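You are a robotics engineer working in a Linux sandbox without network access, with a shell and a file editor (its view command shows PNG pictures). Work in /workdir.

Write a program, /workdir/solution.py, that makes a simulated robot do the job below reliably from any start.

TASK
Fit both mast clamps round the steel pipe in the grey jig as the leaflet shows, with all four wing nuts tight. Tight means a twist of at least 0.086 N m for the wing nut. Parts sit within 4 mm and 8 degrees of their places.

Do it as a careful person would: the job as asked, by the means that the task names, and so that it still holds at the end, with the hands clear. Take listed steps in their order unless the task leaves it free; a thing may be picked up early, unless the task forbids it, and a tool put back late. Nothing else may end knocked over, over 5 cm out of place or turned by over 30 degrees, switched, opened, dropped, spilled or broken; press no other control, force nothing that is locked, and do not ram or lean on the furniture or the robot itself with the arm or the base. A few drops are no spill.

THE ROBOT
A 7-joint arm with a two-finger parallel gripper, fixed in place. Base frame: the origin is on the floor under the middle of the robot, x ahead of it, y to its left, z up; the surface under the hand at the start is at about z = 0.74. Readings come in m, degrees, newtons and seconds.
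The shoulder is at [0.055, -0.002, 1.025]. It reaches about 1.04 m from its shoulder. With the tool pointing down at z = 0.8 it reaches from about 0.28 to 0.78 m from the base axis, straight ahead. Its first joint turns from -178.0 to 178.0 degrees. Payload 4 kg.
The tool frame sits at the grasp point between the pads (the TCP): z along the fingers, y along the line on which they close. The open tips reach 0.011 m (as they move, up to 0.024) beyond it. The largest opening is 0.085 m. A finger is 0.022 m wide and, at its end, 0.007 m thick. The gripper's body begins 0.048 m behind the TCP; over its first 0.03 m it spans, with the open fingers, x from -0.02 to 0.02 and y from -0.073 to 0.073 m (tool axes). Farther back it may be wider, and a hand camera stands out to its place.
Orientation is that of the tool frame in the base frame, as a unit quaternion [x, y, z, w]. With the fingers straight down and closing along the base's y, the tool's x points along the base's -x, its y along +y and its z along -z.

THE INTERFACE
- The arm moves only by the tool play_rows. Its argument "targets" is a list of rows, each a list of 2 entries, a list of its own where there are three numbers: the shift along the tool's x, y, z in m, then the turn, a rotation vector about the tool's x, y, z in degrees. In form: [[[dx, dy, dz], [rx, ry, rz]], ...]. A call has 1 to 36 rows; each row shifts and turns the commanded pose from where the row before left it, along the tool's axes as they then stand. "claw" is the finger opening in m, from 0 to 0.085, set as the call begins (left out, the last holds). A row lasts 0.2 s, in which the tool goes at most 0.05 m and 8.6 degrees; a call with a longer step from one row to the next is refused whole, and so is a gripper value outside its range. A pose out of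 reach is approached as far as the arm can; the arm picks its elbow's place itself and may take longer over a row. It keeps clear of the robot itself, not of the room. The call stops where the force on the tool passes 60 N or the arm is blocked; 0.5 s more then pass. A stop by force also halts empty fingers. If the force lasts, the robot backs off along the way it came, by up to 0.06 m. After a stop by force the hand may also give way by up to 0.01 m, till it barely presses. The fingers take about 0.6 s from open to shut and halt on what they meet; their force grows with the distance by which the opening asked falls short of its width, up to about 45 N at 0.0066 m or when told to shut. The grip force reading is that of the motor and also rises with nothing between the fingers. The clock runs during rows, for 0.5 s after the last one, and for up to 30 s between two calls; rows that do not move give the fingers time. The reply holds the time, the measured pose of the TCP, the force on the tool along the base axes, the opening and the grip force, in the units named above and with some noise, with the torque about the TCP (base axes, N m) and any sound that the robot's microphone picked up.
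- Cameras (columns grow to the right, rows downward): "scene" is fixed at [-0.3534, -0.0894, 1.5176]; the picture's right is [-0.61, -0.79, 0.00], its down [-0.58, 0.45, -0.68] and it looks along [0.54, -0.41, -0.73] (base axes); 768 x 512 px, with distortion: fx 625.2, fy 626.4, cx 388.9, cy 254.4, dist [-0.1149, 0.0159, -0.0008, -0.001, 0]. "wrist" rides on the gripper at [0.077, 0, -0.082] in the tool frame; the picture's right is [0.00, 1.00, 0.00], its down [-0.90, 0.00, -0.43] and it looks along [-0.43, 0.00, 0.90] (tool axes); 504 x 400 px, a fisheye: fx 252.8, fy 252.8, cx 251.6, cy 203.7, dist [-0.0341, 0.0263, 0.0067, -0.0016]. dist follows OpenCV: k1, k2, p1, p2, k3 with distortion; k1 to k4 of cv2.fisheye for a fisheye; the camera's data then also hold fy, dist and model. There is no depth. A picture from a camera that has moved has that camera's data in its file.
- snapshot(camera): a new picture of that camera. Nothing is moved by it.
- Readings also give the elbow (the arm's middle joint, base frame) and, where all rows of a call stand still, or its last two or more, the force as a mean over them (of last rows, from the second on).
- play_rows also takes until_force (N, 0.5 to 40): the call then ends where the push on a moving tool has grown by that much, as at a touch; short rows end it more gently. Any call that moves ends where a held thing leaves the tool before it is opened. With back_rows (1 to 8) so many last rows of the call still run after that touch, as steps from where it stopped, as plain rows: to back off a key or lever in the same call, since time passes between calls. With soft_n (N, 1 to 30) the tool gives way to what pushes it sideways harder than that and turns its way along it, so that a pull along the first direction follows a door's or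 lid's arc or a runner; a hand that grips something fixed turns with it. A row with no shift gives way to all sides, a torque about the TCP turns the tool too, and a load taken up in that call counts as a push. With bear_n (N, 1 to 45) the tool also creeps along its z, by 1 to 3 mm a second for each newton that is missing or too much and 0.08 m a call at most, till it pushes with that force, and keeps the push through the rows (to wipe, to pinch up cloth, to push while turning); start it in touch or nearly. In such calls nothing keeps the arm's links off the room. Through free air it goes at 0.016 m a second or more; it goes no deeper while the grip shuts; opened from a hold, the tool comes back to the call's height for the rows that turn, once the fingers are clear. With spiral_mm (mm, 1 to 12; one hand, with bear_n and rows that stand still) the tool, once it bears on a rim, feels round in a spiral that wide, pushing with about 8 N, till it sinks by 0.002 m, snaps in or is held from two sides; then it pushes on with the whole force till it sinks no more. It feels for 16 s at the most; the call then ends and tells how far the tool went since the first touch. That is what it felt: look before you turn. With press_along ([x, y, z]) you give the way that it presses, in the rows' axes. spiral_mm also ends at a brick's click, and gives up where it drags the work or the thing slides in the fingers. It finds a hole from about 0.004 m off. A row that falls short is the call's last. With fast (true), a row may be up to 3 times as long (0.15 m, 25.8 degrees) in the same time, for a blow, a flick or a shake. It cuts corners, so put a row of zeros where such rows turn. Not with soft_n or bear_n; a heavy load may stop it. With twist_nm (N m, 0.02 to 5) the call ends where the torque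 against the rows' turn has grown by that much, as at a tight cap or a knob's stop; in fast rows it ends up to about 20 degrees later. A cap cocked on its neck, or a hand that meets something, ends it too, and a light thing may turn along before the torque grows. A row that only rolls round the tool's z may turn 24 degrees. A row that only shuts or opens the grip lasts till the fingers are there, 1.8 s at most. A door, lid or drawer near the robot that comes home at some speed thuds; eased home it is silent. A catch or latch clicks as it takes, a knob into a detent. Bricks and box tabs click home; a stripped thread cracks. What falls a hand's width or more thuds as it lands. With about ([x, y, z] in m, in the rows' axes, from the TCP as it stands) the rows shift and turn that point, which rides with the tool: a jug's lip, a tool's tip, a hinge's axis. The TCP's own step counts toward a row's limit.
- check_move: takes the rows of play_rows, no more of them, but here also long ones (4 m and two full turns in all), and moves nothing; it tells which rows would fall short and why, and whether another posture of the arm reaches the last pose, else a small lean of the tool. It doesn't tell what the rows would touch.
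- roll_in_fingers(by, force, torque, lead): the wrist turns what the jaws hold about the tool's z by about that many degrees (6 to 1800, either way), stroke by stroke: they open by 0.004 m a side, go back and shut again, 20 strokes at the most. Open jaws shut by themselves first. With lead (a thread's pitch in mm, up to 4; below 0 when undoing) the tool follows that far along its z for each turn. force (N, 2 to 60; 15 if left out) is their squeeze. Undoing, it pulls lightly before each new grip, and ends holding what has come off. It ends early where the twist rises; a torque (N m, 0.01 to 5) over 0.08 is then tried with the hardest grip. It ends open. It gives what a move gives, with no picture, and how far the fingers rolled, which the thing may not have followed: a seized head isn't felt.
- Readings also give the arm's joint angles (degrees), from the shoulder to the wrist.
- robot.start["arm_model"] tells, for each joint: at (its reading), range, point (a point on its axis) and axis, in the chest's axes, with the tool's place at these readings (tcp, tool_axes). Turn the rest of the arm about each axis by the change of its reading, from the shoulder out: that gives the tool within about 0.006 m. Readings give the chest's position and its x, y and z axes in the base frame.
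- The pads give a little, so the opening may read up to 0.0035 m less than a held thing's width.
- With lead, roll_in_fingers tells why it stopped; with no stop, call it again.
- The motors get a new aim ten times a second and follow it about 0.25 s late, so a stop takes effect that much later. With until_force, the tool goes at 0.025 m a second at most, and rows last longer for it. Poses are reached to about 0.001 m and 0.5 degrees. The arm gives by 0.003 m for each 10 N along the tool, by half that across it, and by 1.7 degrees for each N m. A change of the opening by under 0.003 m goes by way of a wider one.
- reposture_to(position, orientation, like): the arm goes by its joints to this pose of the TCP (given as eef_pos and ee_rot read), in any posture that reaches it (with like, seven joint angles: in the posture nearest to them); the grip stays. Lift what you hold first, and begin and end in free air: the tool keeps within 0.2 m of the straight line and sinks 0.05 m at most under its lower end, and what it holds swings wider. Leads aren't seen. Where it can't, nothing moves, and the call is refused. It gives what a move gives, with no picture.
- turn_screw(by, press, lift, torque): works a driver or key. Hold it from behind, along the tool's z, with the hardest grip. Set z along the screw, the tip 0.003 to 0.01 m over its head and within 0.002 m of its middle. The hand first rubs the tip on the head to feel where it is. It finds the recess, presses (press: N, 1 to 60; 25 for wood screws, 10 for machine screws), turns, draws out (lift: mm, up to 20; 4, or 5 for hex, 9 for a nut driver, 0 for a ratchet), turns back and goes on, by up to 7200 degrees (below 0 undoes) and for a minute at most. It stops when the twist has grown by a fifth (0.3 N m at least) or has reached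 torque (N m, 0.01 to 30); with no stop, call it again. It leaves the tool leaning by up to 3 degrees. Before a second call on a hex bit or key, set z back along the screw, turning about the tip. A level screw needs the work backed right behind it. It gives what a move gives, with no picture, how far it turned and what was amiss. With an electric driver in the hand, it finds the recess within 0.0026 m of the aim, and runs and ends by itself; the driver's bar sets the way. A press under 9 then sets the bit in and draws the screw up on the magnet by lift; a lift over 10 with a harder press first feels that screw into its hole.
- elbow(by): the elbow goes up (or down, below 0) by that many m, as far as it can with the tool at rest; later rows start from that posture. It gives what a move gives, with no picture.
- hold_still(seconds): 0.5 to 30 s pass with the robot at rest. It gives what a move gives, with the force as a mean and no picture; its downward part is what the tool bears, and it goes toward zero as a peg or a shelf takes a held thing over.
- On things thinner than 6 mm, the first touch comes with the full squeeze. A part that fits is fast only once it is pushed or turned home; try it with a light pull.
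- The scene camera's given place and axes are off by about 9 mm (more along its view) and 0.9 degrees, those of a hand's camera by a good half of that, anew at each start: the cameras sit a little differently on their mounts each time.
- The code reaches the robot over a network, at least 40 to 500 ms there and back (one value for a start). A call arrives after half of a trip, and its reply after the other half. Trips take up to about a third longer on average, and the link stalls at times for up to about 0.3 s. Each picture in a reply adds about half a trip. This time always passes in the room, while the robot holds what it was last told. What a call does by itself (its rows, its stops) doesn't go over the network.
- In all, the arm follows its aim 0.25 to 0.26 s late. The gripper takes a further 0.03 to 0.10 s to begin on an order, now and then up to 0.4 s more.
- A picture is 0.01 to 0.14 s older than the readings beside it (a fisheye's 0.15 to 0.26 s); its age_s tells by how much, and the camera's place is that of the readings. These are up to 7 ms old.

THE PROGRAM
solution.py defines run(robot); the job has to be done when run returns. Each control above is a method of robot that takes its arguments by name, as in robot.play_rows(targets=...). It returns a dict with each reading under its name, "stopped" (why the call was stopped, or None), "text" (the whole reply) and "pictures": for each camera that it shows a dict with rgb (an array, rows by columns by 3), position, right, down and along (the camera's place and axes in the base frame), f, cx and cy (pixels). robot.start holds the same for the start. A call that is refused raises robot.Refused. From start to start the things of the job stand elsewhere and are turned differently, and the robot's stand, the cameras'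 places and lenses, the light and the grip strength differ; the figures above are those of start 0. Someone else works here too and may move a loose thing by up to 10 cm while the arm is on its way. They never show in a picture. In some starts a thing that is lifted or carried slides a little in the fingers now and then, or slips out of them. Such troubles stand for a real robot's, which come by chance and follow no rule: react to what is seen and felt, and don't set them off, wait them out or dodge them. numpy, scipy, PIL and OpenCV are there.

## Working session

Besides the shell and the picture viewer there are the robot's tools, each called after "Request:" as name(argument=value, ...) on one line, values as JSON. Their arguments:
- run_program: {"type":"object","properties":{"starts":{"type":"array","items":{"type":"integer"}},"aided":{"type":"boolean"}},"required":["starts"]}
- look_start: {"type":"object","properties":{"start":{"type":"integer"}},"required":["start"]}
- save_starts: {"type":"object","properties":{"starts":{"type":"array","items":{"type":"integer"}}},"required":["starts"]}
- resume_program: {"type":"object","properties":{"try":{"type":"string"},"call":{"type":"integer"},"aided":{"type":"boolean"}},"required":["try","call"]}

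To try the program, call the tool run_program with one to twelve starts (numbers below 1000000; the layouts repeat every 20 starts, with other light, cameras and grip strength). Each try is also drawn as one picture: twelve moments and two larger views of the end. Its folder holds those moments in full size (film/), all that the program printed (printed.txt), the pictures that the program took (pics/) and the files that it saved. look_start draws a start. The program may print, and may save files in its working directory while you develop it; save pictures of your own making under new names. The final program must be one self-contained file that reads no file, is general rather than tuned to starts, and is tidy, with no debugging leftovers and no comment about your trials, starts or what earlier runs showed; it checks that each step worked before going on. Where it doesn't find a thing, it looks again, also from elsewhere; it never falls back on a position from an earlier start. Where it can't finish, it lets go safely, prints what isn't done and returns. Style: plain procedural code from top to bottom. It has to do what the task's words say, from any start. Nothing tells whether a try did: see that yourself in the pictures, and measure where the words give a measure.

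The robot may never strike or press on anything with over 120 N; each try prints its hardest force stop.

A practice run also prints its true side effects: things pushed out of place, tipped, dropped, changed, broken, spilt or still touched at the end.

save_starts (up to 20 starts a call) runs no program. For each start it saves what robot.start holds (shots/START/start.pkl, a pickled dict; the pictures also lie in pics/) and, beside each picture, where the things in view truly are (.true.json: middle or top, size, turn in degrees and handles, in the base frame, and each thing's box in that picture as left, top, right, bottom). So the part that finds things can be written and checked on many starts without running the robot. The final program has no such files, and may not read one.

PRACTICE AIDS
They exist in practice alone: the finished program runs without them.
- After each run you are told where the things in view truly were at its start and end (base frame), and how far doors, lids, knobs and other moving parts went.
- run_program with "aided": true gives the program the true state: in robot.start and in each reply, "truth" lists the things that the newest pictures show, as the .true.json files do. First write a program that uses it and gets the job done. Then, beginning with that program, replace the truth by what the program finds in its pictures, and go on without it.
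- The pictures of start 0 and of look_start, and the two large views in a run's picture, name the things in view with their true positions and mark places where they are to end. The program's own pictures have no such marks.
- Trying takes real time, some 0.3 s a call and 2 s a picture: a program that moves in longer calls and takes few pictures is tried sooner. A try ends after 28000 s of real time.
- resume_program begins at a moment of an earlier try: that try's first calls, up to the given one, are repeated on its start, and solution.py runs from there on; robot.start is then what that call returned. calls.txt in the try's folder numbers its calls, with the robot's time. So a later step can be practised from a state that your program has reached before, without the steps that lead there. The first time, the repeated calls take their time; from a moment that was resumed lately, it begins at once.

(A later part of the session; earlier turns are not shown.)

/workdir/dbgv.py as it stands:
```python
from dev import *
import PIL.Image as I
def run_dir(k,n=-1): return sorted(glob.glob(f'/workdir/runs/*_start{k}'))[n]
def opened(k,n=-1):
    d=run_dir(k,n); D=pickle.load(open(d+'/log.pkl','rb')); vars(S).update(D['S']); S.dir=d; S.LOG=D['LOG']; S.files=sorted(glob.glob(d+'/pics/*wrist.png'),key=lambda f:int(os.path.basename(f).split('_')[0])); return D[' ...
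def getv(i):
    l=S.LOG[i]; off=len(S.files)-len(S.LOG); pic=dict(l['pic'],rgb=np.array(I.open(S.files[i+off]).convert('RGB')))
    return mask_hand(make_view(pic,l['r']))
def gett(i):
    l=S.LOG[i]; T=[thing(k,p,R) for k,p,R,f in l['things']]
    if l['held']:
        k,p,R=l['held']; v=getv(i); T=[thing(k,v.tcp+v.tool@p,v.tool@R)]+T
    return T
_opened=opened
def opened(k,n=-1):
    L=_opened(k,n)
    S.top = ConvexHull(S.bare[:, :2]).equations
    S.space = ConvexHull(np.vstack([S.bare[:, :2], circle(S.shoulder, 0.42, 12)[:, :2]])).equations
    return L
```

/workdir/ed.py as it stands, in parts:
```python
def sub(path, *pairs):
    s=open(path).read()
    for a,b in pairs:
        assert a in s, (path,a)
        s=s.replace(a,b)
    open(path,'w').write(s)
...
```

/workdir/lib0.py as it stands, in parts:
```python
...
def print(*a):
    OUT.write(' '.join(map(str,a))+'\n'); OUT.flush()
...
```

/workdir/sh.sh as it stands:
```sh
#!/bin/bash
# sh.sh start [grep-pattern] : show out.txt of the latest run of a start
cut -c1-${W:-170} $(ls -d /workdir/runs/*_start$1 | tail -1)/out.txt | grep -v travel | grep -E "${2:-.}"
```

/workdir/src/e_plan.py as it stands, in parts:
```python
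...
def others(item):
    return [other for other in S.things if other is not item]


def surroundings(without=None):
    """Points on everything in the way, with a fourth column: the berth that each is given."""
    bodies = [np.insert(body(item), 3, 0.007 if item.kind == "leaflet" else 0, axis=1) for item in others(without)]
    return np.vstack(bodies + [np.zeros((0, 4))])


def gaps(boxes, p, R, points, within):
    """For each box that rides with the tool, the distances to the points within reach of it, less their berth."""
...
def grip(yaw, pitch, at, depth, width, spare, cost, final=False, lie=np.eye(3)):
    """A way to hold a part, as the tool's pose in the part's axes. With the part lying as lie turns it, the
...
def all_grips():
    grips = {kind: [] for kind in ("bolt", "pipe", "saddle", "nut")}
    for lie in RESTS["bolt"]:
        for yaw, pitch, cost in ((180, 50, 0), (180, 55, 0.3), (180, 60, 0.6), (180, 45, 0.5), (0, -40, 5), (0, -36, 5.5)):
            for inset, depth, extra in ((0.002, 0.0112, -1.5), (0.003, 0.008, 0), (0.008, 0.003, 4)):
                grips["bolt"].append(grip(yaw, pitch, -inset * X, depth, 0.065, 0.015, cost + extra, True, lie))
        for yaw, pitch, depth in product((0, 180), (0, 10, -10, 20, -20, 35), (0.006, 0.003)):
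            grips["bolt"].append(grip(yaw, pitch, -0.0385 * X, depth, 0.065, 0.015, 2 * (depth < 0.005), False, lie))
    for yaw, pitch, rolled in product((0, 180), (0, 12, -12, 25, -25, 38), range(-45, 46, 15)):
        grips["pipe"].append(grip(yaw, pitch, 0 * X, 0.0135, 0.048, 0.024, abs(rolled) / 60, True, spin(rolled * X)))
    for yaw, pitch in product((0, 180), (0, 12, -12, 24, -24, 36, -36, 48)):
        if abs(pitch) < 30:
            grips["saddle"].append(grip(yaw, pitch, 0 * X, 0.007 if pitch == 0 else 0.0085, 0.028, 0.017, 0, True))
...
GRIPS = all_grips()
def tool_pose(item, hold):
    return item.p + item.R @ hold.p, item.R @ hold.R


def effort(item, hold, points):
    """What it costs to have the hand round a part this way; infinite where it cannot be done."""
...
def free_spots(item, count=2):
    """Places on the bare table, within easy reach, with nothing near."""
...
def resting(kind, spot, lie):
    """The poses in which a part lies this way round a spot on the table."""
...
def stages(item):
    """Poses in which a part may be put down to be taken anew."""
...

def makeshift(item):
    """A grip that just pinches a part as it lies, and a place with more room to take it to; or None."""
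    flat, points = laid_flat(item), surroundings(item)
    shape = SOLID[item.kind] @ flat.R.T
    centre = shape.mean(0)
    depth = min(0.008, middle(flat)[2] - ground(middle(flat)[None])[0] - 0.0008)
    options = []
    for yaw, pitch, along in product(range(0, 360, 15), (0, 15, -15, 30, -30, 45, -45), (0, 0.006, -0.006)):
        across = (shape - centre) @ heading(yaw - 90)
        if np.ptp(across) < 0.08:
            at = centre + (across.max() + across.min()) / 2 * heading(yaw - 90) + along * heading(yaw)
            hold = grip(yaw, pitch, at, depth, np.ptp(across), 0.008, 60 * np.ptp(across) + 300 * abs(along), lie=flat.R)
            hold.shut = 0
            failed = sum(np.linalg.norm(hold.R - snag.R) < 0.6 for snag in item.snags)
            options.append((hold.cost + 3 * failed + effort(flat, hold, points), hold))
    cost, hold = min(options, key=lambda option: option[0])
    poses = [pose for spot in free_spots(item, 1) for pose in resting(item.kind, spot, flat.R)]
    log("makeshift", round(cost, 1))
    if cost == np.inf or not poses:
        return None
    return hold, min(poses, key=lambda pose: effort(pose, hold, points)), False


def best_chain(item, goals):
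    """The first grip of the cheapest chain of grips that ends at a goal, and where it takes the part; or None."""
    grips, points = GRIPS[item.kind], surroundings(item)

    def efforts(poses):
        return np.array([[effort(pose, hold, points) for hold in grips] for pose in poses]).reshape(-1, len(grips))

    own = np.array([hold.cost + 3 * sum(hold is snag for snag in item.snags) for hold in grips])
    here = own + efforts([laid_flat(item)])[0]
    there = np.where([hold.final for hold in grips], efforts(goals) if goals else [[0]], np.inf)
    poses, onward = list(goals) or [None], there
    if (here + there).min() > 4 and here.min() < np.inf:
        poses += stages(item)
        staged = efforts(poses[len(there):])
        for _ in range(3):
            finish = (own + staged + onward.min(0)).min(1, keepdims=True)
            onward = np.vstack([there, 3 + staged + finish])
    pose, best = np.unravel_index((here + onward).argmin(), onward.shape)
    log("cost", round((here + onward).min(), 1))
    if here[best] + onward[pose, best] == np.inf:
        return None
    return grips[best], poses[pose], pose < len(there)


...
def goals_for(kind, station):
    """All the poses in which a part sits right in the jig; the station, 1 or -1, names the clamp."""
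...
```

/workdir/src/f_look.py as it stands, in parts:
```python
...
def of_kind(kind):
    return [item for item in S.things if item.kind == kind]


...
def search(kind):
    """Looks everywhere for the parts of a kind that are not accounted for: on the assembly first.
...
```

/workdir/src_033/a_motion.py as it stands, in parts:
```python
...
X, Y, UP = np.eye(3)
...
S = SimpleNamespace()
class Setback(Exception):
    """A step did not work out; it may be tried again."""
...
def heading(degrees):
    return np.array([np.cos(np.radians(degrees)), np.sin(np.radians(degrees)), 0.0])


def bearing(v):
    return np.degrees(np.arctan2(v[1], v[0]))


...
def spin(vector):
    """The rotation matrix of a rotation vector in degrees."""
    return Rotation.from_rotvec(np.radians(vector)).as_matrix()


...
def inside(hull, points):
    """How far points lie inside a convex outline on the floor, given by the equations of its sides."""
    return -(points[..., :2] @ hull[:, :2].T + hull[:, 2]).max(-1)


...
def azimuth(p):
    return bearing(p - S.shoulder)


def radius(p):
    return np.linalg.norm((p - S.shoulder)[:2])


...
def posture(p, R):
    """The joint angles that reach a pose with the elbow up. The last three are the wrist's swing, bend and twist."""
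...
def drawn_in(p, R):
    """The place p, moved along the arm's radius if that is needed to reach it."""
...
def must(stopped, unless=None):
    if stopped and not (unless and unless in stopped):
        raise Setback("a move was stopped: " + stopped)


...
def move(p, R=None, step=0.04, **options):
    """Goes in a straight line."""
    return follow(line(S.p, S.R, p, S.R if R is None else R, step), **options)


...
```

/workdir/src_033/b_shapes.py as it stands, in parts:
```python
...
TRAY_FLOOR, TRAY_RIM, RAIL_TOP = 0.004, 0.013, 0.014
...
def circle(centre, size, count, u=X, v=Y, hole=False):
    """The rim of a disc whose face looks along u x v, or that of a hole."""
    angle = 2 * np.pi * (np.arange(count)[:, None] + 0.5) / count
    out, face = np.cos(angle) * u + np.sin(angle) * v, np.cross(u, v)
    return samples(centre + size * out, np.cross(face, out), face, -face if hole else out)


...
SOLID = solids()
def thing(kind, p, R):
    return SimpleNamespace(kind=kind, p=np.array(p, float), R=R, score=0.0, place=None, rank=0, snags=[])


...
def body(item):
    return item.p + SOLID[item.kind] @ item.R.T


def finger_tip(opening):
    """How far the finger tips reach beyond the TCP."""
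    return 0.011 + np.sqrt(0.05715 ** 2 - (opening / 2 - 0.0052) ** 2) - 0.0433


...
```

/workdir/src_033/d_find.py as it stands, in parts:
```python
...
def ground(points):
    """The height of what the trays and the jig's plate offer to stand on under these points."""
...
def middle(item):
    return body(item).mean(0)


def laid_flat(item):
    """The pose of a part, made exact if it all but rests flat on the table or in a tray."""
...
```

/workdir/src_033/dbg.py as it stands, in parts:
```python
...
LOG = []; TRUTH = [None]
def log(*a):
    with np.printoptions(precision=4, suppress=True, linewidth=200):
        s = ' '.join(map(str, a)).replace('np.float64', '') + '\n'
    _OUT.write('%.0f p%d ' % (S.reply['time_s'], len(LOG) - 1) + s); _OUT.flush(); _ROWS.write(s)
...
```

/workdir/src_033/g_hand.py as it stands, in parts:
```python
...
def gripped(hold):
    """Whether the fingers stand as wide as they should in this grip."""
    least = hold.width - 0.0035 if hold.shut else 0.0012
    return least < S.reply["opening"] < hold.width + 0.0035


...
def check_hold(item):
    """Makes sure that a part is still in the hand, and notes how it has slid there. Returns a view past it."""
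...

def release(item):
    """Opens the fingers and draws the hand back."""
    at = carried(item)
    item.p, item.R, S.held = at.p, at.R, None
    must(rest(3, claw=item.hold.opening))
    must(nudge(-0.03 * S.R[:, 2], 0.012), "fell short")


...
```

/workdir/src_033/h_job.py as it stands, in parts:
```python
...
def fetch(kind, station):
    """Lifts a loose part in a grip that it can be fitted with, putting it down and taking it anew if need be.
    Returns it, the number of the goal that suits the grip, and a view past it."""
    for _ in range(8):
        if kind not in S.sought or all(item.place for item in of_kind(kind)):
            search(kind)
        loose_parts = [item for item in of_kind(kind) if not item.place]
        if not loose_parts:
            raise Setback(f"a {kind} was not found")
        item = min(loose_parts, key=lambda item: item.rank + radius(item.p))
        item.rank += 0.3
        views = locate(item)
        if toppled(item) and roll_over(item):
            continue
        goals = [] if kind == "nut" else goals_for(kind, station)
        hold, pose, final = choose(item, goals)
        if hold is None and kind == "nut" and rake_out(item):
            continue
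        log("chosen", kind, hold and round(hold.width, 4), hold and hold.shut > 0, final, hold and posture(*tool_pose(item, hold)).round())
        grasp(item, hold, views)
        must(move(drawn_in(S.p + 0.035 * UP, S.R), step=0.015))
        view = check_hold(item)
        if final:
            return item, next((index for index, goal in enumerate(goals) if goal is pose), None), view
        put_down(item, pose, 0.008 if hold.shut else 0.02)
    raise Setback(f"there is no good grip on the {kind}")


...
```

View /workdir/runs/035_start10/film.png

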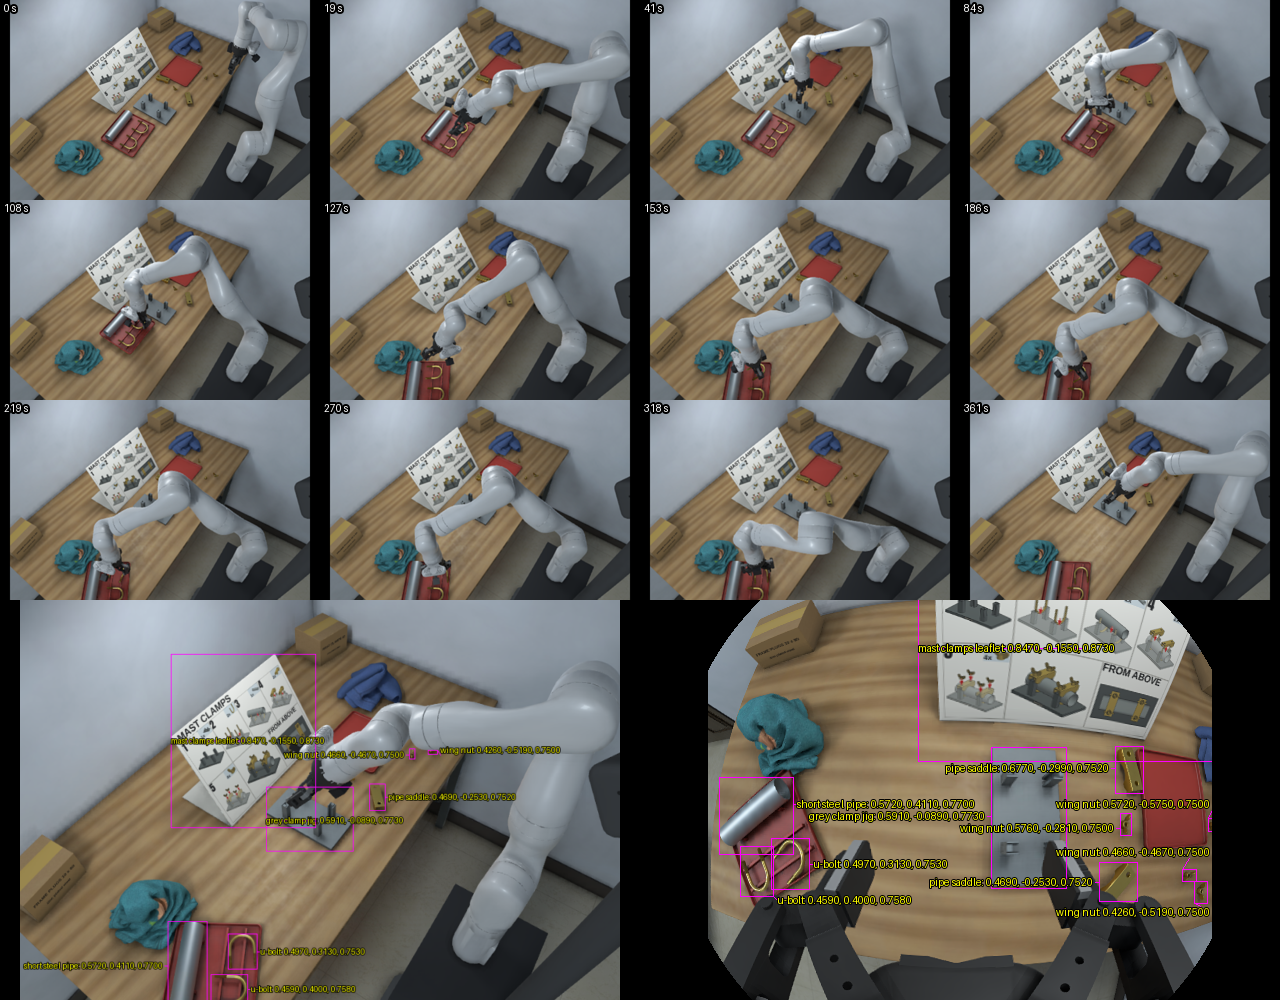

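```bash
cd /workdir && W=150 ./sh.sh 15 | grep -v survey | head -24; W=150 ./sh.sh 13 | grep -v survey | head -36; cat > t40.py <<'E'
from dbgv import *
for k in (10,15):
    L=opened(k); S.things=gett(12); S.held=None; S.jig=of_kind('jig')[0]
    item=min(of_kind('bolt'),key=lambda t:radius(t.p)); pts=surroundings(item)
    new=[h for h in GRIPS['bolt'] if h.final and h.R[2,0]>0][:6]
    for g in goals_for('bolt',1):
        print(k,'goal',[round(effort(g,h,pts),1) for h in new], posture(*tool_pose(g,new[0])).round())
    for st in stages(item):
        e=[effort(st,h,pts) for h in GRIPS['bolt'] if h.final and h.R[2,0]>0]
        if min(e)<np.inf: print('  stage',st.p.round(3),np.round(e,1))
E
python t40.py 2>&1 | sed 's/np.float64//g' | cut -c1-170 | head -40
```

```text
57 p10 calibrated 7 [-0.0001 -0.0372 -0.1075 -0.0002  0.0111 -0.0003] [0.6547 0.0481 0.7403] 0.804227077704705
57 p10 ## fit_bolt (1,)
84 p12 located bolt [0.7528 0.2135 0.7556] [-1.   -0.01 -0.05] 0.85 [0.95 0.94] vs [ 0.4 -0.2 -0.4] tilt 90
84 p12 cost inf
84 p12 makeshift 4.7
84 p12 chosen bolt 0.0658 False False [17. 68.  0. 43.  0. 70. -2.]
95 p13 before grip bolt 0.93 0.89 vs [ 0.5 -0.2 -0.7] tilt 90
117 p14 lowered 1.9 [-0.4, -1.8, 0.3]
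129 p16 located bolt [0.6026 0.226  0.7415] [-1.   -0.01 -0.04] 0.8 [0.87 0.91] vs [ 0.5  0.9 -0.8] tilt 90
129 p16 cost inf
129 p16 makeshift 4.2
129 p16 chosen bolt 0.0702 False False [22. 52.  0. 81.  1. 49. 22.]
141 p17 before grip bolt 0.84 0.77 vs [ 0.4  0.9 -0.9] tilt 90
162 p18 lowered 0.4 [0.0, 0.5, 0.6]
173 p20 located bolt [0.5596 0.2406 0.7424] [-1.   -0.02 -0.01] 0.8 [0.87 0.89] vs [-0.2 -0.3 -1.2] tilt 90
173 p20 cost inf
173 p20 makeshift 4.1
173 p20 chosen bolt 0.0676 False False [22. 51.  0. 85.  1. 43. 82.]
184 p21 before grip bolt 0.86 0.81 vs [-0.3 -0.2 -0.9] tilt 90
205 p22 lowered -0.3 [0.0, -0.4, -0.6]
219 p24 located bolt [0.6116 0.1975 0.7425] [-1.   -0.01 -0.  ] 0.78 [0.87 0.9 ] vs [-0.2  0.4 -1.4] tilt 90
219 p24 cost inf
219 p24 makeshift 4.1
219 p24 chosen bolt 0.0691 False False [ 22.  51.   0.  84.   1.  45. -22.]
58 p10 calibrated 7 [-0.0002 -0.0304 -0.1079 -0.0041  0.0028 -0.0018] [0.5312 0.1003 0.7404] 0.8120692871862151
58 p10 ## fit_bolt (1,)
84 p12 located bolt [0.61   0.3737 0.7569] [-1.    0.02 -0.03] 0.84 [0.95 0.95] vs [ 0.  -0.1  0.1] tilt 90
84 p12 cost 10.1
84 p12 chosen bolt 0.065 True False [ 35.  60.   0.  60.  -2.  61. -33.]
97 p13 before grip bolt 0.93 0.89 vs [-0.1 -0.1 -0.1] tilt 90
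108 p14 hold bolt 0.0651 0.75 0.84 [-0.1 -0.   0. ] [0.  1.3 0. ] vs [-0.4  0.2  1.4] tilt 90
121 p14 lowered 1.5 [0.3, -0.9, 0.2]
130 p16 located bolt [0.5308 0.3733 0.7583] [-1.    0.01 -0.  ] 0.82 [0.95 0.92] vs [-0.2  0.5  0.5] tilt 90
130 p16 cost 6.6
130 p16 chosen bolt 0.065 True True [ 52.  50.   0. 103.  84.  28.  52.]
139 p17 before grip bolt 0.9 0.82 vs [-0.5  0.4  0.7] tilt 90
149 p18 hold bolt 0.0649 0.77 0.8 [-0.1  0.  -0.1] [0.  0.5 0. ] vs [-1.1 -0.2  0.8] tilt 90
152 p18 perch [-0.007 -0.003 -0.019 -0.023 -0.007  0.002  0.009 -0.002 -0.007  0.004  0.007  0.006  0.001  0.003 -0.019 -0.018 -0.009  0.012  0.008  0
 -0.002  0.01   0.006 -0.001 -0.001  0.01   0.006 -0.   ]
168 p19 hold bolt 0.0649 0.66 0.88 [-1.  -0.  -0.9] [-0.   2.1  0. ] vs [-0.6 -0.2  3.2] tilt 2
168 p19 jig [ 0.1 -0.2  0. ] -0.03 0.45 0.45
168 p19 perch [-0.007 -0.004 -0.019 -0.023 -0.007  0.     0.008 -0.003 -0.007  0.003  0.006  0.007  0.001  0.001 -0.021 -0.019 -0.009  0.012  0.008  0
 -0.002  0.01   0.006 -0.001 -0.002  0.01   0.006 -0.   ]
177 p19 perch [-0.007  0.001 -0.018 -0.023 -0.007  0.003  0.009 -0.002 -0.007  0.006  0.007  0.007  0.002  0.006 -0.017 -0.017 -0.009  0.012  0.008  0
  0.     0.01   0.006 -0.     0.003  0.01   0.006  0.001]
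189 p20 hold bolt 0.0649 0.89 0.91 [-0.1 -0.   0. ] [-0.   0.1  0. ] vs [-0.8  0.7  2.8] tilt 1
195 p20 lowered 2.3 [-0.7, -0.8, 1.0]
198 p20 perch [-0.007  0.004 -0.01  -0.017 -0.006  0.004  0.01   0.004  0.     0.009  0.01   0.005 -0.008  0.008  0.007  0.    -0.008  0.007  0.008  0
 -0.009  0.01   0.005 -0.002 -0.008  0.011  0.006 -0.002]
218 p22 jig [ 0.  -0.2  0. ] -0.01 0.87 0.87
218 p22 legs [52.7  0.3 88. ] [-0.     0.007  1.   ] 0.78 vs [0.6 0.5 0.5] tilt 1
218 p22 ## fit_bolt (-1,)
227 p24 located bolt [0.6078 0.4775 0.7571] [-1.    0.01 -0.03] 0.83 [0.95 0.96] vs [-0.1 -0.3  0.2] tilt 90
227 p24 cost inf
227 p24 makeshift 4.9
227 p24 chosen bolt 0.0657 False False [ 43.  70.   0.  37.   0.  73. -43.]
243 p25 before grip bolt 0.93 0.9 vs [-0.2 -0.2 -0.1] tilt 90
265 p26 lowered 2.9 [-0.5, 0.2, 0.1]
277 p28 located bolt [0.4499 0.4404 0.7423] [-1.    0.01 -0.02] 0.82 [0.9  0.92] vs [ 0.2  0.5 -1.1] tilt 90
277 p28 cost inf
10 goal [(0.4), (1.1), inf, (0.4), (1.1), inf] [-15.  42.   0. 126.  19. -38.  -5.]
10 goal [inf, inf, inf, inf, inf, inf] [  -6.   90.    0.    0.    8.  140. -170.]
  stage [0.49 0.35 0.74] [inf inf inf inf inf 0.2 inf inf inf inf inf inf]
  stage [0.47 0.32 0.74] [inf inf 0.2 inf inf 0.2 inf inf inf inf inf inf]
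  stage [0.51 0.27 0.74] [inf inf inf inf inf 1.1 inf inf inf inf inf inf]
  stage [0.56 0.3  0.74] [inf inf inf inf inf  9. inf inf inf inf inf inf]
  stage [0.49 0.35 0.74] [inf inf inf inf inf inf inf inf inf inf inf 0.2]
  stage [0.47 0.32 0.74] [inf inf inf inf inf inf inf inf 0.2 inf inf 0.2]
  stage [0.51 0.27 0.74] [inf inf inf inf inf inf inf inf inf inf inf 1.1]
  stage [0.56 0.3  0.74] [inf inf inf inf inf inf inf inf inf inf inf  9.]
  stage [0.41 0.38 0.74] [inf inf 0.2 inf inf 0.2 inf inf inf inf inf inf]
  stage [0.45 0.34 0.74] [inf inf 0.2 inf inf 0.2 inf inf inf inf inf inf]
  stage [0.48 0.35 0.74] [inf inf 0.2 inf inf 0.2 inf inf inf inf inf inf]
  stage [0.5  0.38 0.74] [inf inf inf inf inf 1.1 inf inf inf inf inf inf]
  stage [0.41 0.38 0.74] [inf inf inf inf inf inf inf inf 0.2 inf inf 0.2]
  stage [0.45 0.34 0.74] [inf inf inf inf inf inf inf inf 0.2 inf inf 0.2]
  stage [0.48 0.35 0.74] [inf inf inf inf inf inf inf inf 0.2 inf inf 0.2]
  stage [0.5  0.38 0.74] [inf inf inf inf inf inf inf inf inf inf inf 1.1]
15 goal [(0.4), (1.1), inf, (0.4), (1.1), inf] [  9.  45.   0. 115. -23. -30.  10.]
15 goal [inf, inf, inf, inf, inf, inf] [  1.  90.   0.   0.  -8. 140. 170.]
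  stage [0.67 0.2  0.76] [inf inf inf inf inf 2.2 inf inf inf inf inf inf]
  stage [0.67 0.2  0.76] [inf inf inf inf inf inf inf inf inf inf inf 2.2]
  stage [0.68 0.18 0.76] [inf inf inf inf inf 2.2 inf inf inf inf inf inf]
  stage [0.68 0.18 0.76] [inf inf inf inf inf inf inf inf inf inf inf 2.2]
  stage [0.56 0.24 0.74] [inf inf 0.2 inf inf 0.2 inf inf inf inf inf inf]
  stage [0.53 0.22 0.74] [inf inf 0.2 inf inf 0.2 inf inf inf inf inf inf]
  stage [0.56 0.24 0.74] [inf inf inf inf inf inf inf inf 0.2 inf inf 0.2]
  stage [0.53 0.22 0.74] [inf inf inf inf inf inf inf inf 0.2 inf inf 0.2]
  stage [0.53 0.32 0.74] [inf inf 0.2 inf inf 0.2 inf inf inf inf inf inf]
  stage [0.51 0.29 0.74] [inf inf 0.2 inf inf 0.2 inf inf inf inf inf inf]
  stage [0.54 0.24 0.74] [inf inf 0.2 inf inf 0.2 inf inf inf inf inf inf]
  stage [0.57 0.24 0.74] [inf inf inf inf inf 0.2 inf inf inf inf inf inf]
  stage [0.53 0.32 0.74] [inf inf inf inf inf inf inf inf 0.2 inf inf 0.2]
  stage [0.51 0.29 0.74] [inf inf inf inf inf inf inf inf 0.2 inf inf 0.2]
  stage [0.54 0.24 0.74] [inf inf inf inf inf inf inf inf 0.2 inf inf 0.2]
  stage [0.57 0.24 0.74] [inf inf inf inf inf inf inf inf inf inf inf 0.2]
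```

```bash
cd /workdir && cat > e1.py <<'E'
from ed import *
sub('src/e_plan.py',('(0.008, 0.003, 4)):','(0.008, 0.003, 4), (0.005, 0.003, 4.5)):'))
between('src/e_plan.py','def makeshift(item):','def best_chain(','''def makeshift(item):
    """A grip that just pinches a part as it lies, and nothing else, and a place with more room to take it to; or None."""
    flat, points = laid_flat(item), surroundings(item)
    shape = SOLID[item.kind] @ flat.R.T
    centre = shape.mean(0)
    deepest = min(0.008, middle(flat)[2] - ground(middle(flat)[None])[0] - 0.0008)
    depths = (deepest, 0.002) if deepest > 0.005 else (deepest,)
    options = [(np.inf, None)]
    for yaw, pitch, along, depth in product(range(0, 360, 15), (0, 15, -15, 30, -30, 45, -45), (0, 0.006, -0.006), depths):
        across = (shape - centre) @ heading(yaw - 90)
        width = np.ptp(across)
        if width < 0.08:
            at = centre + (across.max() + across.min()) / 2 * heading(yaw - 90) + along * heading(yaw)
            hold = grip(yaw, pitch, at, depth, width, 0.008, 60 * width + 300 * abs(along) + 5 * (depth < deepest), lie=flat.R)
            hold.shut = 0
            between = np.array([[[-0.011, -width / 2, -0.01], [0.011, width / 2, finger_tip(width)]]])
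            if not len(gaps(between, *tool_pose(flat, hold), points, 0.0005)[0]):
                failed = sum(np.linalg.norm(hold.R - snag.R) < 0.6 for snag in item.snags)
                options.append((hold.cost + 3 * failed + effort(flat, hold, points), hold))
    cost, hold = min(options, key=lambda option: option[0])
    poses = [pose for spot in free_spots(item, 1) for pose in resting(item.kind, spot, flat.R)]
    log("makeshift", round(cost, 1))
    if cost == np.inf or not poses:
        return None
    return hold, min(poses, key=lambda pose: effort(pose, hold, points)), False


''')
E
PYTHONPATH=. python e1.py; cat > t40.py <<'E'
from dbgv import *
import time
def log(*a): print('    ',*a)
import dev; dev.log=log
for k in (10,15):
    L=opened(k); S.things=gett(12); S.held=None; S.jig=of_kind('jig')[0]
    item=min(of_kind('bolt'),key=lambda t:radius(t.p)); pts=surroundings(item)
    for h in GRIPS['bolt']:
        if h.final and h.R[2,0]<0: h.final=False
    t0=time.time(); c=best_chain(item,goals_for('bolt',1)); print(k,c and (c[1].p,c[2]),time.time()-t0)
    t0=time.time(); c=makeshift(item); print(c and (tool_pose(item,c[0])[0][2]+finger_tip(c[0].width)*tool_pose(item,c[0])[1][2,2],c[0].width),time.time()-t0)
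E
python t40.py; python - <<'E'
import re,glob,collections,numpy as np
D=collections.defaultdict(list)
for f in glob.glob('/workdir/runs/03[345]_start*/rows.txt'):
    L=open(f).read().split('\n')
    for i,l in enumerate(L):
        m=re.match(r'hold (\w+)',l)
        if m and any('before grip' in x for x in L[i-14:i]) and not any(x.startswith('travel') for x in L[i-4:i]):
            D[m[1]].append(float(re.search(r'F \[(.*?)\]',L[i-1])[1].split(',')[2]))
for k,v in D.items(): print(k,len(v),np.percentile(v,[0,5,50,95,100]))
E
```

```text
     cost 17.5
10 (array([0.48, 0.35, 0.74]), np.False_) 2.174795389175415
     makeshift 5.8
(np.float64(0.7528818244933153), np.float64(0.06763770341431852)) 0.6864697933197021
     cost 17.5
15 (array([0.55, 0.24, 0.74]), np.False_) 3.471898317337036
     makeshift 5.3
(np.float64(0.7505797107268148), np.float64(0.06652675698534014)) 0.8609273433685303
bolt 86 [-1.8   -1.4   -0.8   -0.025  0.3  ]
pipe 18 [-4.1   -3.845 -2.95  -2.4   -2.4  ]
saddle 49 [-1.9  -1.6  -0.8  -0.08  0.4 ]
nut 95 [-1.1 -1.  -0.2  0.6  1.3]
```

```bash
cd /workdir && cat > e1.py <<'E'
from ed import *
sub('src/g_hand.py',('''def release(item):
''','''def lift(item):
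    """Lifts a part that has just been gripped. If it weighs too much, something else has come along, and all is put back."""
    p = S.p
    must(move(drawn_in(p + 0.035 * UP, S.R), step=0.015))
    if -S.reply["ft_force"][2] > (6 if item.kind == "pipe" else 3.5):
        must(move(p, step=0.01))
        release(item)
        item.snags.append(item.hold)
        raise Setback(f"something came along with the {item.kind}")


def release(item):
'''))
sub('src/h_job.py',('''        must(move(drawn_in(S.p + 0.035 * UP, S.R), step=0.015))
        view = check_hold(item)
''','''        lift(item)
        view = check_hold(item)
'''))
E
PYTHONPATH=. python e1.py; cat > t41.py <<'E'
from dbgv import *
import dbgv,sys,dev
# feasibility of the whole plan on shuffled layouts
COST=[0]
def log(*a):
    if a[0]=='cost': COST[0]=a[1]
dev.log=log
def load(lay):
    ds=[d for d in sorted(glob.glob('/workdir/runs/0[23]*_start*')) if int(d.split('start')[1])%20==lay and os.path.exists(d+'/log.pkl') and d.split('/')[-1][:3] in('022','026','027','032','033','030','025','023')]
    for d in ds[::-1]:
        D=pickle.load(open(d+'/log.pkl','rb'))
        if len(D['LOG'])>14 and len(D['LOG'][12]['things'])>10 and len(D['LOG'][4]['things'])<=2: break
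    vars(S).update(D['S']); S.LOG=D['LOG']; S.held=None
    S.top = ConvexHull(S.bare[:, :2]).equations
    S.space = ConvexHull(np.vstack([S.bare[:, :2], circle(S.shoulder, 0.42, 12)[:, :2]])).equations
    return [thing(k,p,R) for k,p,R,f in S.LOG[12]['things']]
def shuffle(T,rng):
    S.things=T
    for it in [t for t in T if t.kind in('jig','nut','saddle') or t.kind=='pipe' and t.p[2]<S.table+.027]:
        rest_=[t for t in T if t is not it]
        for _ in range(60):
            c=middle(it); Q=spin(rng.uniform(0,360)*UP); n=thing(it.kind,c+Q@(it.p-c)+np.r_[rng.uniform(-.05,.05,2),0],Q@it.R)
            g=ground(body(n)); g0=ground(middle(it)[None])[0]
            if it.kind=='jig': g=g*0; g0=0
            if np.ptp(g)>0 or abs(g[0]-g0)>1e-4 or inside(S.top,middle(n))<0 or radius(n.p)>(.7 if it.kind=='jig' else .83) or radius(n.p)<.4: continue
            P=np.vstack([body(t) for t in rest_]+[S.cloth[:,:3]]); P=P[P[:,2]>(S.table+TRAY_FLOOR+.001 if g0>S.table else 0)]
            if KDTree(P[:,:2]).query(body(n)[:,:2])[0].min()>(.012 if g0>S.table else .02): it.p,it.R=n.p,n.R; break
if __name__=='__main__':
  for lay in map(int,sys.argv[1:]):
    for v in range(3):
        rng=np.random.default_rng(lay*10+v); T=load(lay); shuffle(T,rng); S.jig=of_kind('jig')[0]
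        if S.jig.R[:,0]@heading(azimuth(S.jig.p))<0: S.jig.R=S.jig.R@spin(180*UP)
        o='L%d.%d r%.2f y%3.0f:'%(lay,v,radius(S.jig.p),bearing(S.jig.R[:,0])-azimuth(S.jig.p))
        for kind,st in (('bolt',1),('bolt',-1),('pipe',0),('saddle',1),('saddle',-1))+(('nut',0),)*4:
            goals=[] if kind=='nut' else goals_for(kind,st)
            it=min([t for t in of_kind(kind) if not t.place],key=lambda t:radius(t.p))
            c=best_chain(it,goals); o+=' %s%.0f'%(kind[0],COST[0])
            if c is None:
                o+='<%s r%.2f>'%('goal' if goals and min(effort(g,h,surroundings(it)) for g in goals for h in GRIPS[kind] if h.final)==np.inf else 'mk' if makeshift(it) else 'STUCK',radius(it.p))
            if goals: it.p,it.R,it.place=goals[0].p,goals[0].R,(kind,st)
            else: S.things=others(it)
        print(o,flush=True)
E
timeout 570 ./par.sh t41.py
```

```text
(no output)
```

```bash
cd /workdir && cat o1.txt o2.txt; pgrep -af t41
```

```text
L0.0 r0.57 y-85: b6 b5 p0 s0 s0 n0 n0 n1 n5
L0.1 r0.53 y 26: b6 b6 p0 s0 s0 n0 n0 n1 n2
L0.2 r0.49 y-42: b6 b5 p0 s0 s0 n0 n0 n0 n5
L1.0 r0.61 y-73: b6 b6 p0 s1 s0 n-0 n1 n0 n7
L1.1 r0.62 y 28: b6 b6 p0 s5 s7 n-0 n1 n0 n5
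L1.2 r0.62 y-83: b6 b6 p0 s0 s1 n0 n2 n3 n8
L2.0 r0.50 y 38: b6 b6 p0 s0 s0 n0 n0 n0 n16
L2.1 r0.49 y-90: b6 b6 p0 s0 s0 n0 n1 n4 n16
L2.2 r0.47 y 41: b6 b6 p0 s0 s0 n0 n0 n5 n16
L3.0 r0.46 y-76: b5 b6 p0 s0 s1 n0 n0 n0 n6
L3.1 r0.46 y-52: b6 b7 p0 s0 s1 n0 n0 n0 n3
L3.2 r0.48 y-29: b6 b6 p0 s0 s1 n0 n0 n0 n4
L4.0 r0.57 y 10: b7 b8 p0 s0 s1 n0 n0 n1 n4
L4.1 r0.58 y-81: b6 b6 p0 s0 s1 n0 n1 n0 n5
L4.2 r0.54 y 27: b6 b6 p0 s0 s1 n0 n0 n1 n5
L5.0 r0.69 y-49: b6 b6 p1 s8 s7 n0 n0 n0 n3
L5.1 r0.67 y 88: b6 b6 p1 s1 s7 n0 n-0 n1 n0
L5.2 r0.64 y 72: b6 b6 p1 s1 s7 n-0 n-0 n1 n0
L6.0 r0.53 y 18: b12 b7 p0 s0 s0 n0 n1 n0 n2
L6.1 r0.45 y  7: b13 b8 p0 s0 s0 n0 n0 n1 n5
L6.2 r0.53 y 24: b7 b6 p0 s0 s0 n3 n2 n0 n1
L7.0 r0.53 y  4: b9 b6 p0 s0 s1 n-0 n0 n1 n0
L7.1 r0.47 y 24: b7 b5 p0 s0 s1 n-0 n1 n5 n3
L7.2 r0.46 y 46: b6 b5 p0 s0 s1 n-0 n1 n0 n1
L8.0 r0.45 y-11: b7 b6 p0 s0 s0 n0 n0 n1 n8
L8.1 r0.46 y 68: b6 b6 p0 s0 s0 n-0 n0 n2 n8
L8.2 r0.54 y 81: b6 b6 p0 s0 s0 n-0 n0 n1 n6
L10.0 r0.53 y  4: b18 b6 p0 s0 s0 n0 n0 n-0 n4
L10.1 r0.52 y 12: b18 b6 p0 s0 s0 n1 n0 n-0 n5
L10.2 r0.51 y 34: b12 b6 p0 s0 s0 n-0 n-0 n0 n5
L11.0 r0.46 y-46: b6 b5 p0 s0 s8 n-0 n1 n0 n1
L11.1 r0.43 y 37: b6 b5 p0 s0 s2 n-0 n1 n2 n0
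L11.2 r0.42 y-12: b6 b5 p0 s0 s16 n-0 n1 n0 n5
L12.0 r0.43 y-28: b6 b5 p0 s0 s0 n-0 n1 n0 n0
L12.1 r0.42 y-40: b6 b5 p0 s0 s1 n0 n0 n5 n0
L12.2 r0.45 y -6: b7 b5 p0 s0 s0 n0 n5 n0 n0
L13.0 r0.44 y-10: b7 b6 p0 s0 s0 n0 n2 n-0 n4
L13.1 r0.45 y 52: b6 b6 p0 s0 s0 n0 n2 n-0 n1
L13.2 r0.52 y 54: b6 b6 p0 s0 s0 n0 n2 n1 n4
L14.0 r0.46 y-43: b6 b7 p0 s0 s0 n-0 n0 n-0 n6
L14.1 r0.45 y-38: b6 b7 p0 s0 s0 n-0 n5 n0 n1
L14.2 r0.43 y 79: b11 b12 p0 s0 s0 n-0 n-0 n0 n4
L15.0 r0.62 y-39: b12 b12 p0 s0 s1 n-0 n1 n5 n5
L15.1 r0.64 y -7: b13 b14 p0 s0 s1 n0 n0 n6 n4
L15.2 r0.55 y 20: b13 b12 p0 s0 s1 n-0 n0 n3 n6
L16.0 r0.46 y-74: b6 b6 p0 s0 s0 n0 n1 n1 n0
L16.1 r0.47 y 78: b6 b6 p0 s0 s6 n0 n1 n1 n0
L16.2 r0.44 y-73: b6 b6 p0 s0 s0 n0 n1 n0 n7
L17.0 r0.52 y 68: b6 b5 p0 s0 s0 n0 n1 n1 n16
L17.1 r0.50 y  5: b8 b6 p0 s0 s0 n0 n-0 n1 n4
L17.2 r0.52 y 29: b6 b5 p0 s0 s0 n0 n0 n0 n5
L18.0 r0.56 y-50: b13 b6 p0 s0 s0 n0 n0 n-0 n8
L18.1 r0.55 y 21: b14 b13 p0 s0 s0 n0 n0 n-0 ninf<mk r0.78>
L18.2 r0.53 y-15: b14 b13 p0 s0 s1 n0 n0 n-0 n8
L19.0 r0.41 y  6: b6 b5 p0 s0 s0 n1 n1 n2 n8
L19.1 r0.46 y-37: b6 b5 p0 s0 s0 n0 n1 n1 n1
L19.2 r0.41 y 24: b6 b5 p0 s0 s0 n1 n1 n1 n0
```

```bash
cd /workdir && ls && wc -l src/*.py && python final.py /tmp/final_check.py && wc /tmp/final_check.py
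```

```text
brief.sh
build.py
cal0.npy
cal0.py
dbgv.py
dev.py
ds.py
e1.py
ed.py
endstate.py
exp1.py
exp2.py
exp3.py
exp4.py
exp5.py
exp6.py
exp7.py
exp8.py
final.py
final_033.py
geo.py
geo2.py
lay.py
lay2.py
lib0.py
m.png
meas.py
mont.py
mounts.pkl
moves.py
nb.py
nutlog.py
o0.txt
o1.txt
o2.txt
out.txt
par.sh
pics
rolls.py
rows.txt
runs
sh.sh
shots
show.py
slips.py
solution.py
src
src_022
src_027
src_032
src_033
start0
t1.py
t10.py
t11.py
t11b.py
t12.py
t13.py
t14.py
t15.py
t16.py
t17.py
t18.py
t19.py
t2.py
t20.py
t21.py
t22.py
t23.py
t24.py
t25.py
t26.py
t27.py
t28.py
t29.py
t3.py
t30.py
t31.py
t32.py
t33.py
t34.py
t35.py
t36.py
t37.py
t38.py
t39.py
t4.py
t40.py
t41.py
t5.py
t6.py
t7.py
t8.py
t9.py
v1.py
vis0.py
   269 src/a_motion.py
   196 src/b_shapes.py
   177 src/c_vision.py
    45 src/collect.py
   288 src/d_find.py
    33 src/dbg.py
   312 src/e_plan.py
   246 src/f_look.py
   195 src/g_hand.py
   353 src/h_job.py
    24 src/test_drop.py
    12 src/test_drop2.py
    35 src/test_fall.py
    53 src/test_roll.py
  2238 total
undefined set()
unused globals set()
long lines [(1171, 127), (1574, 125)]
2003 lines
 2002 12605 92456 /tmp/final_check.py
```

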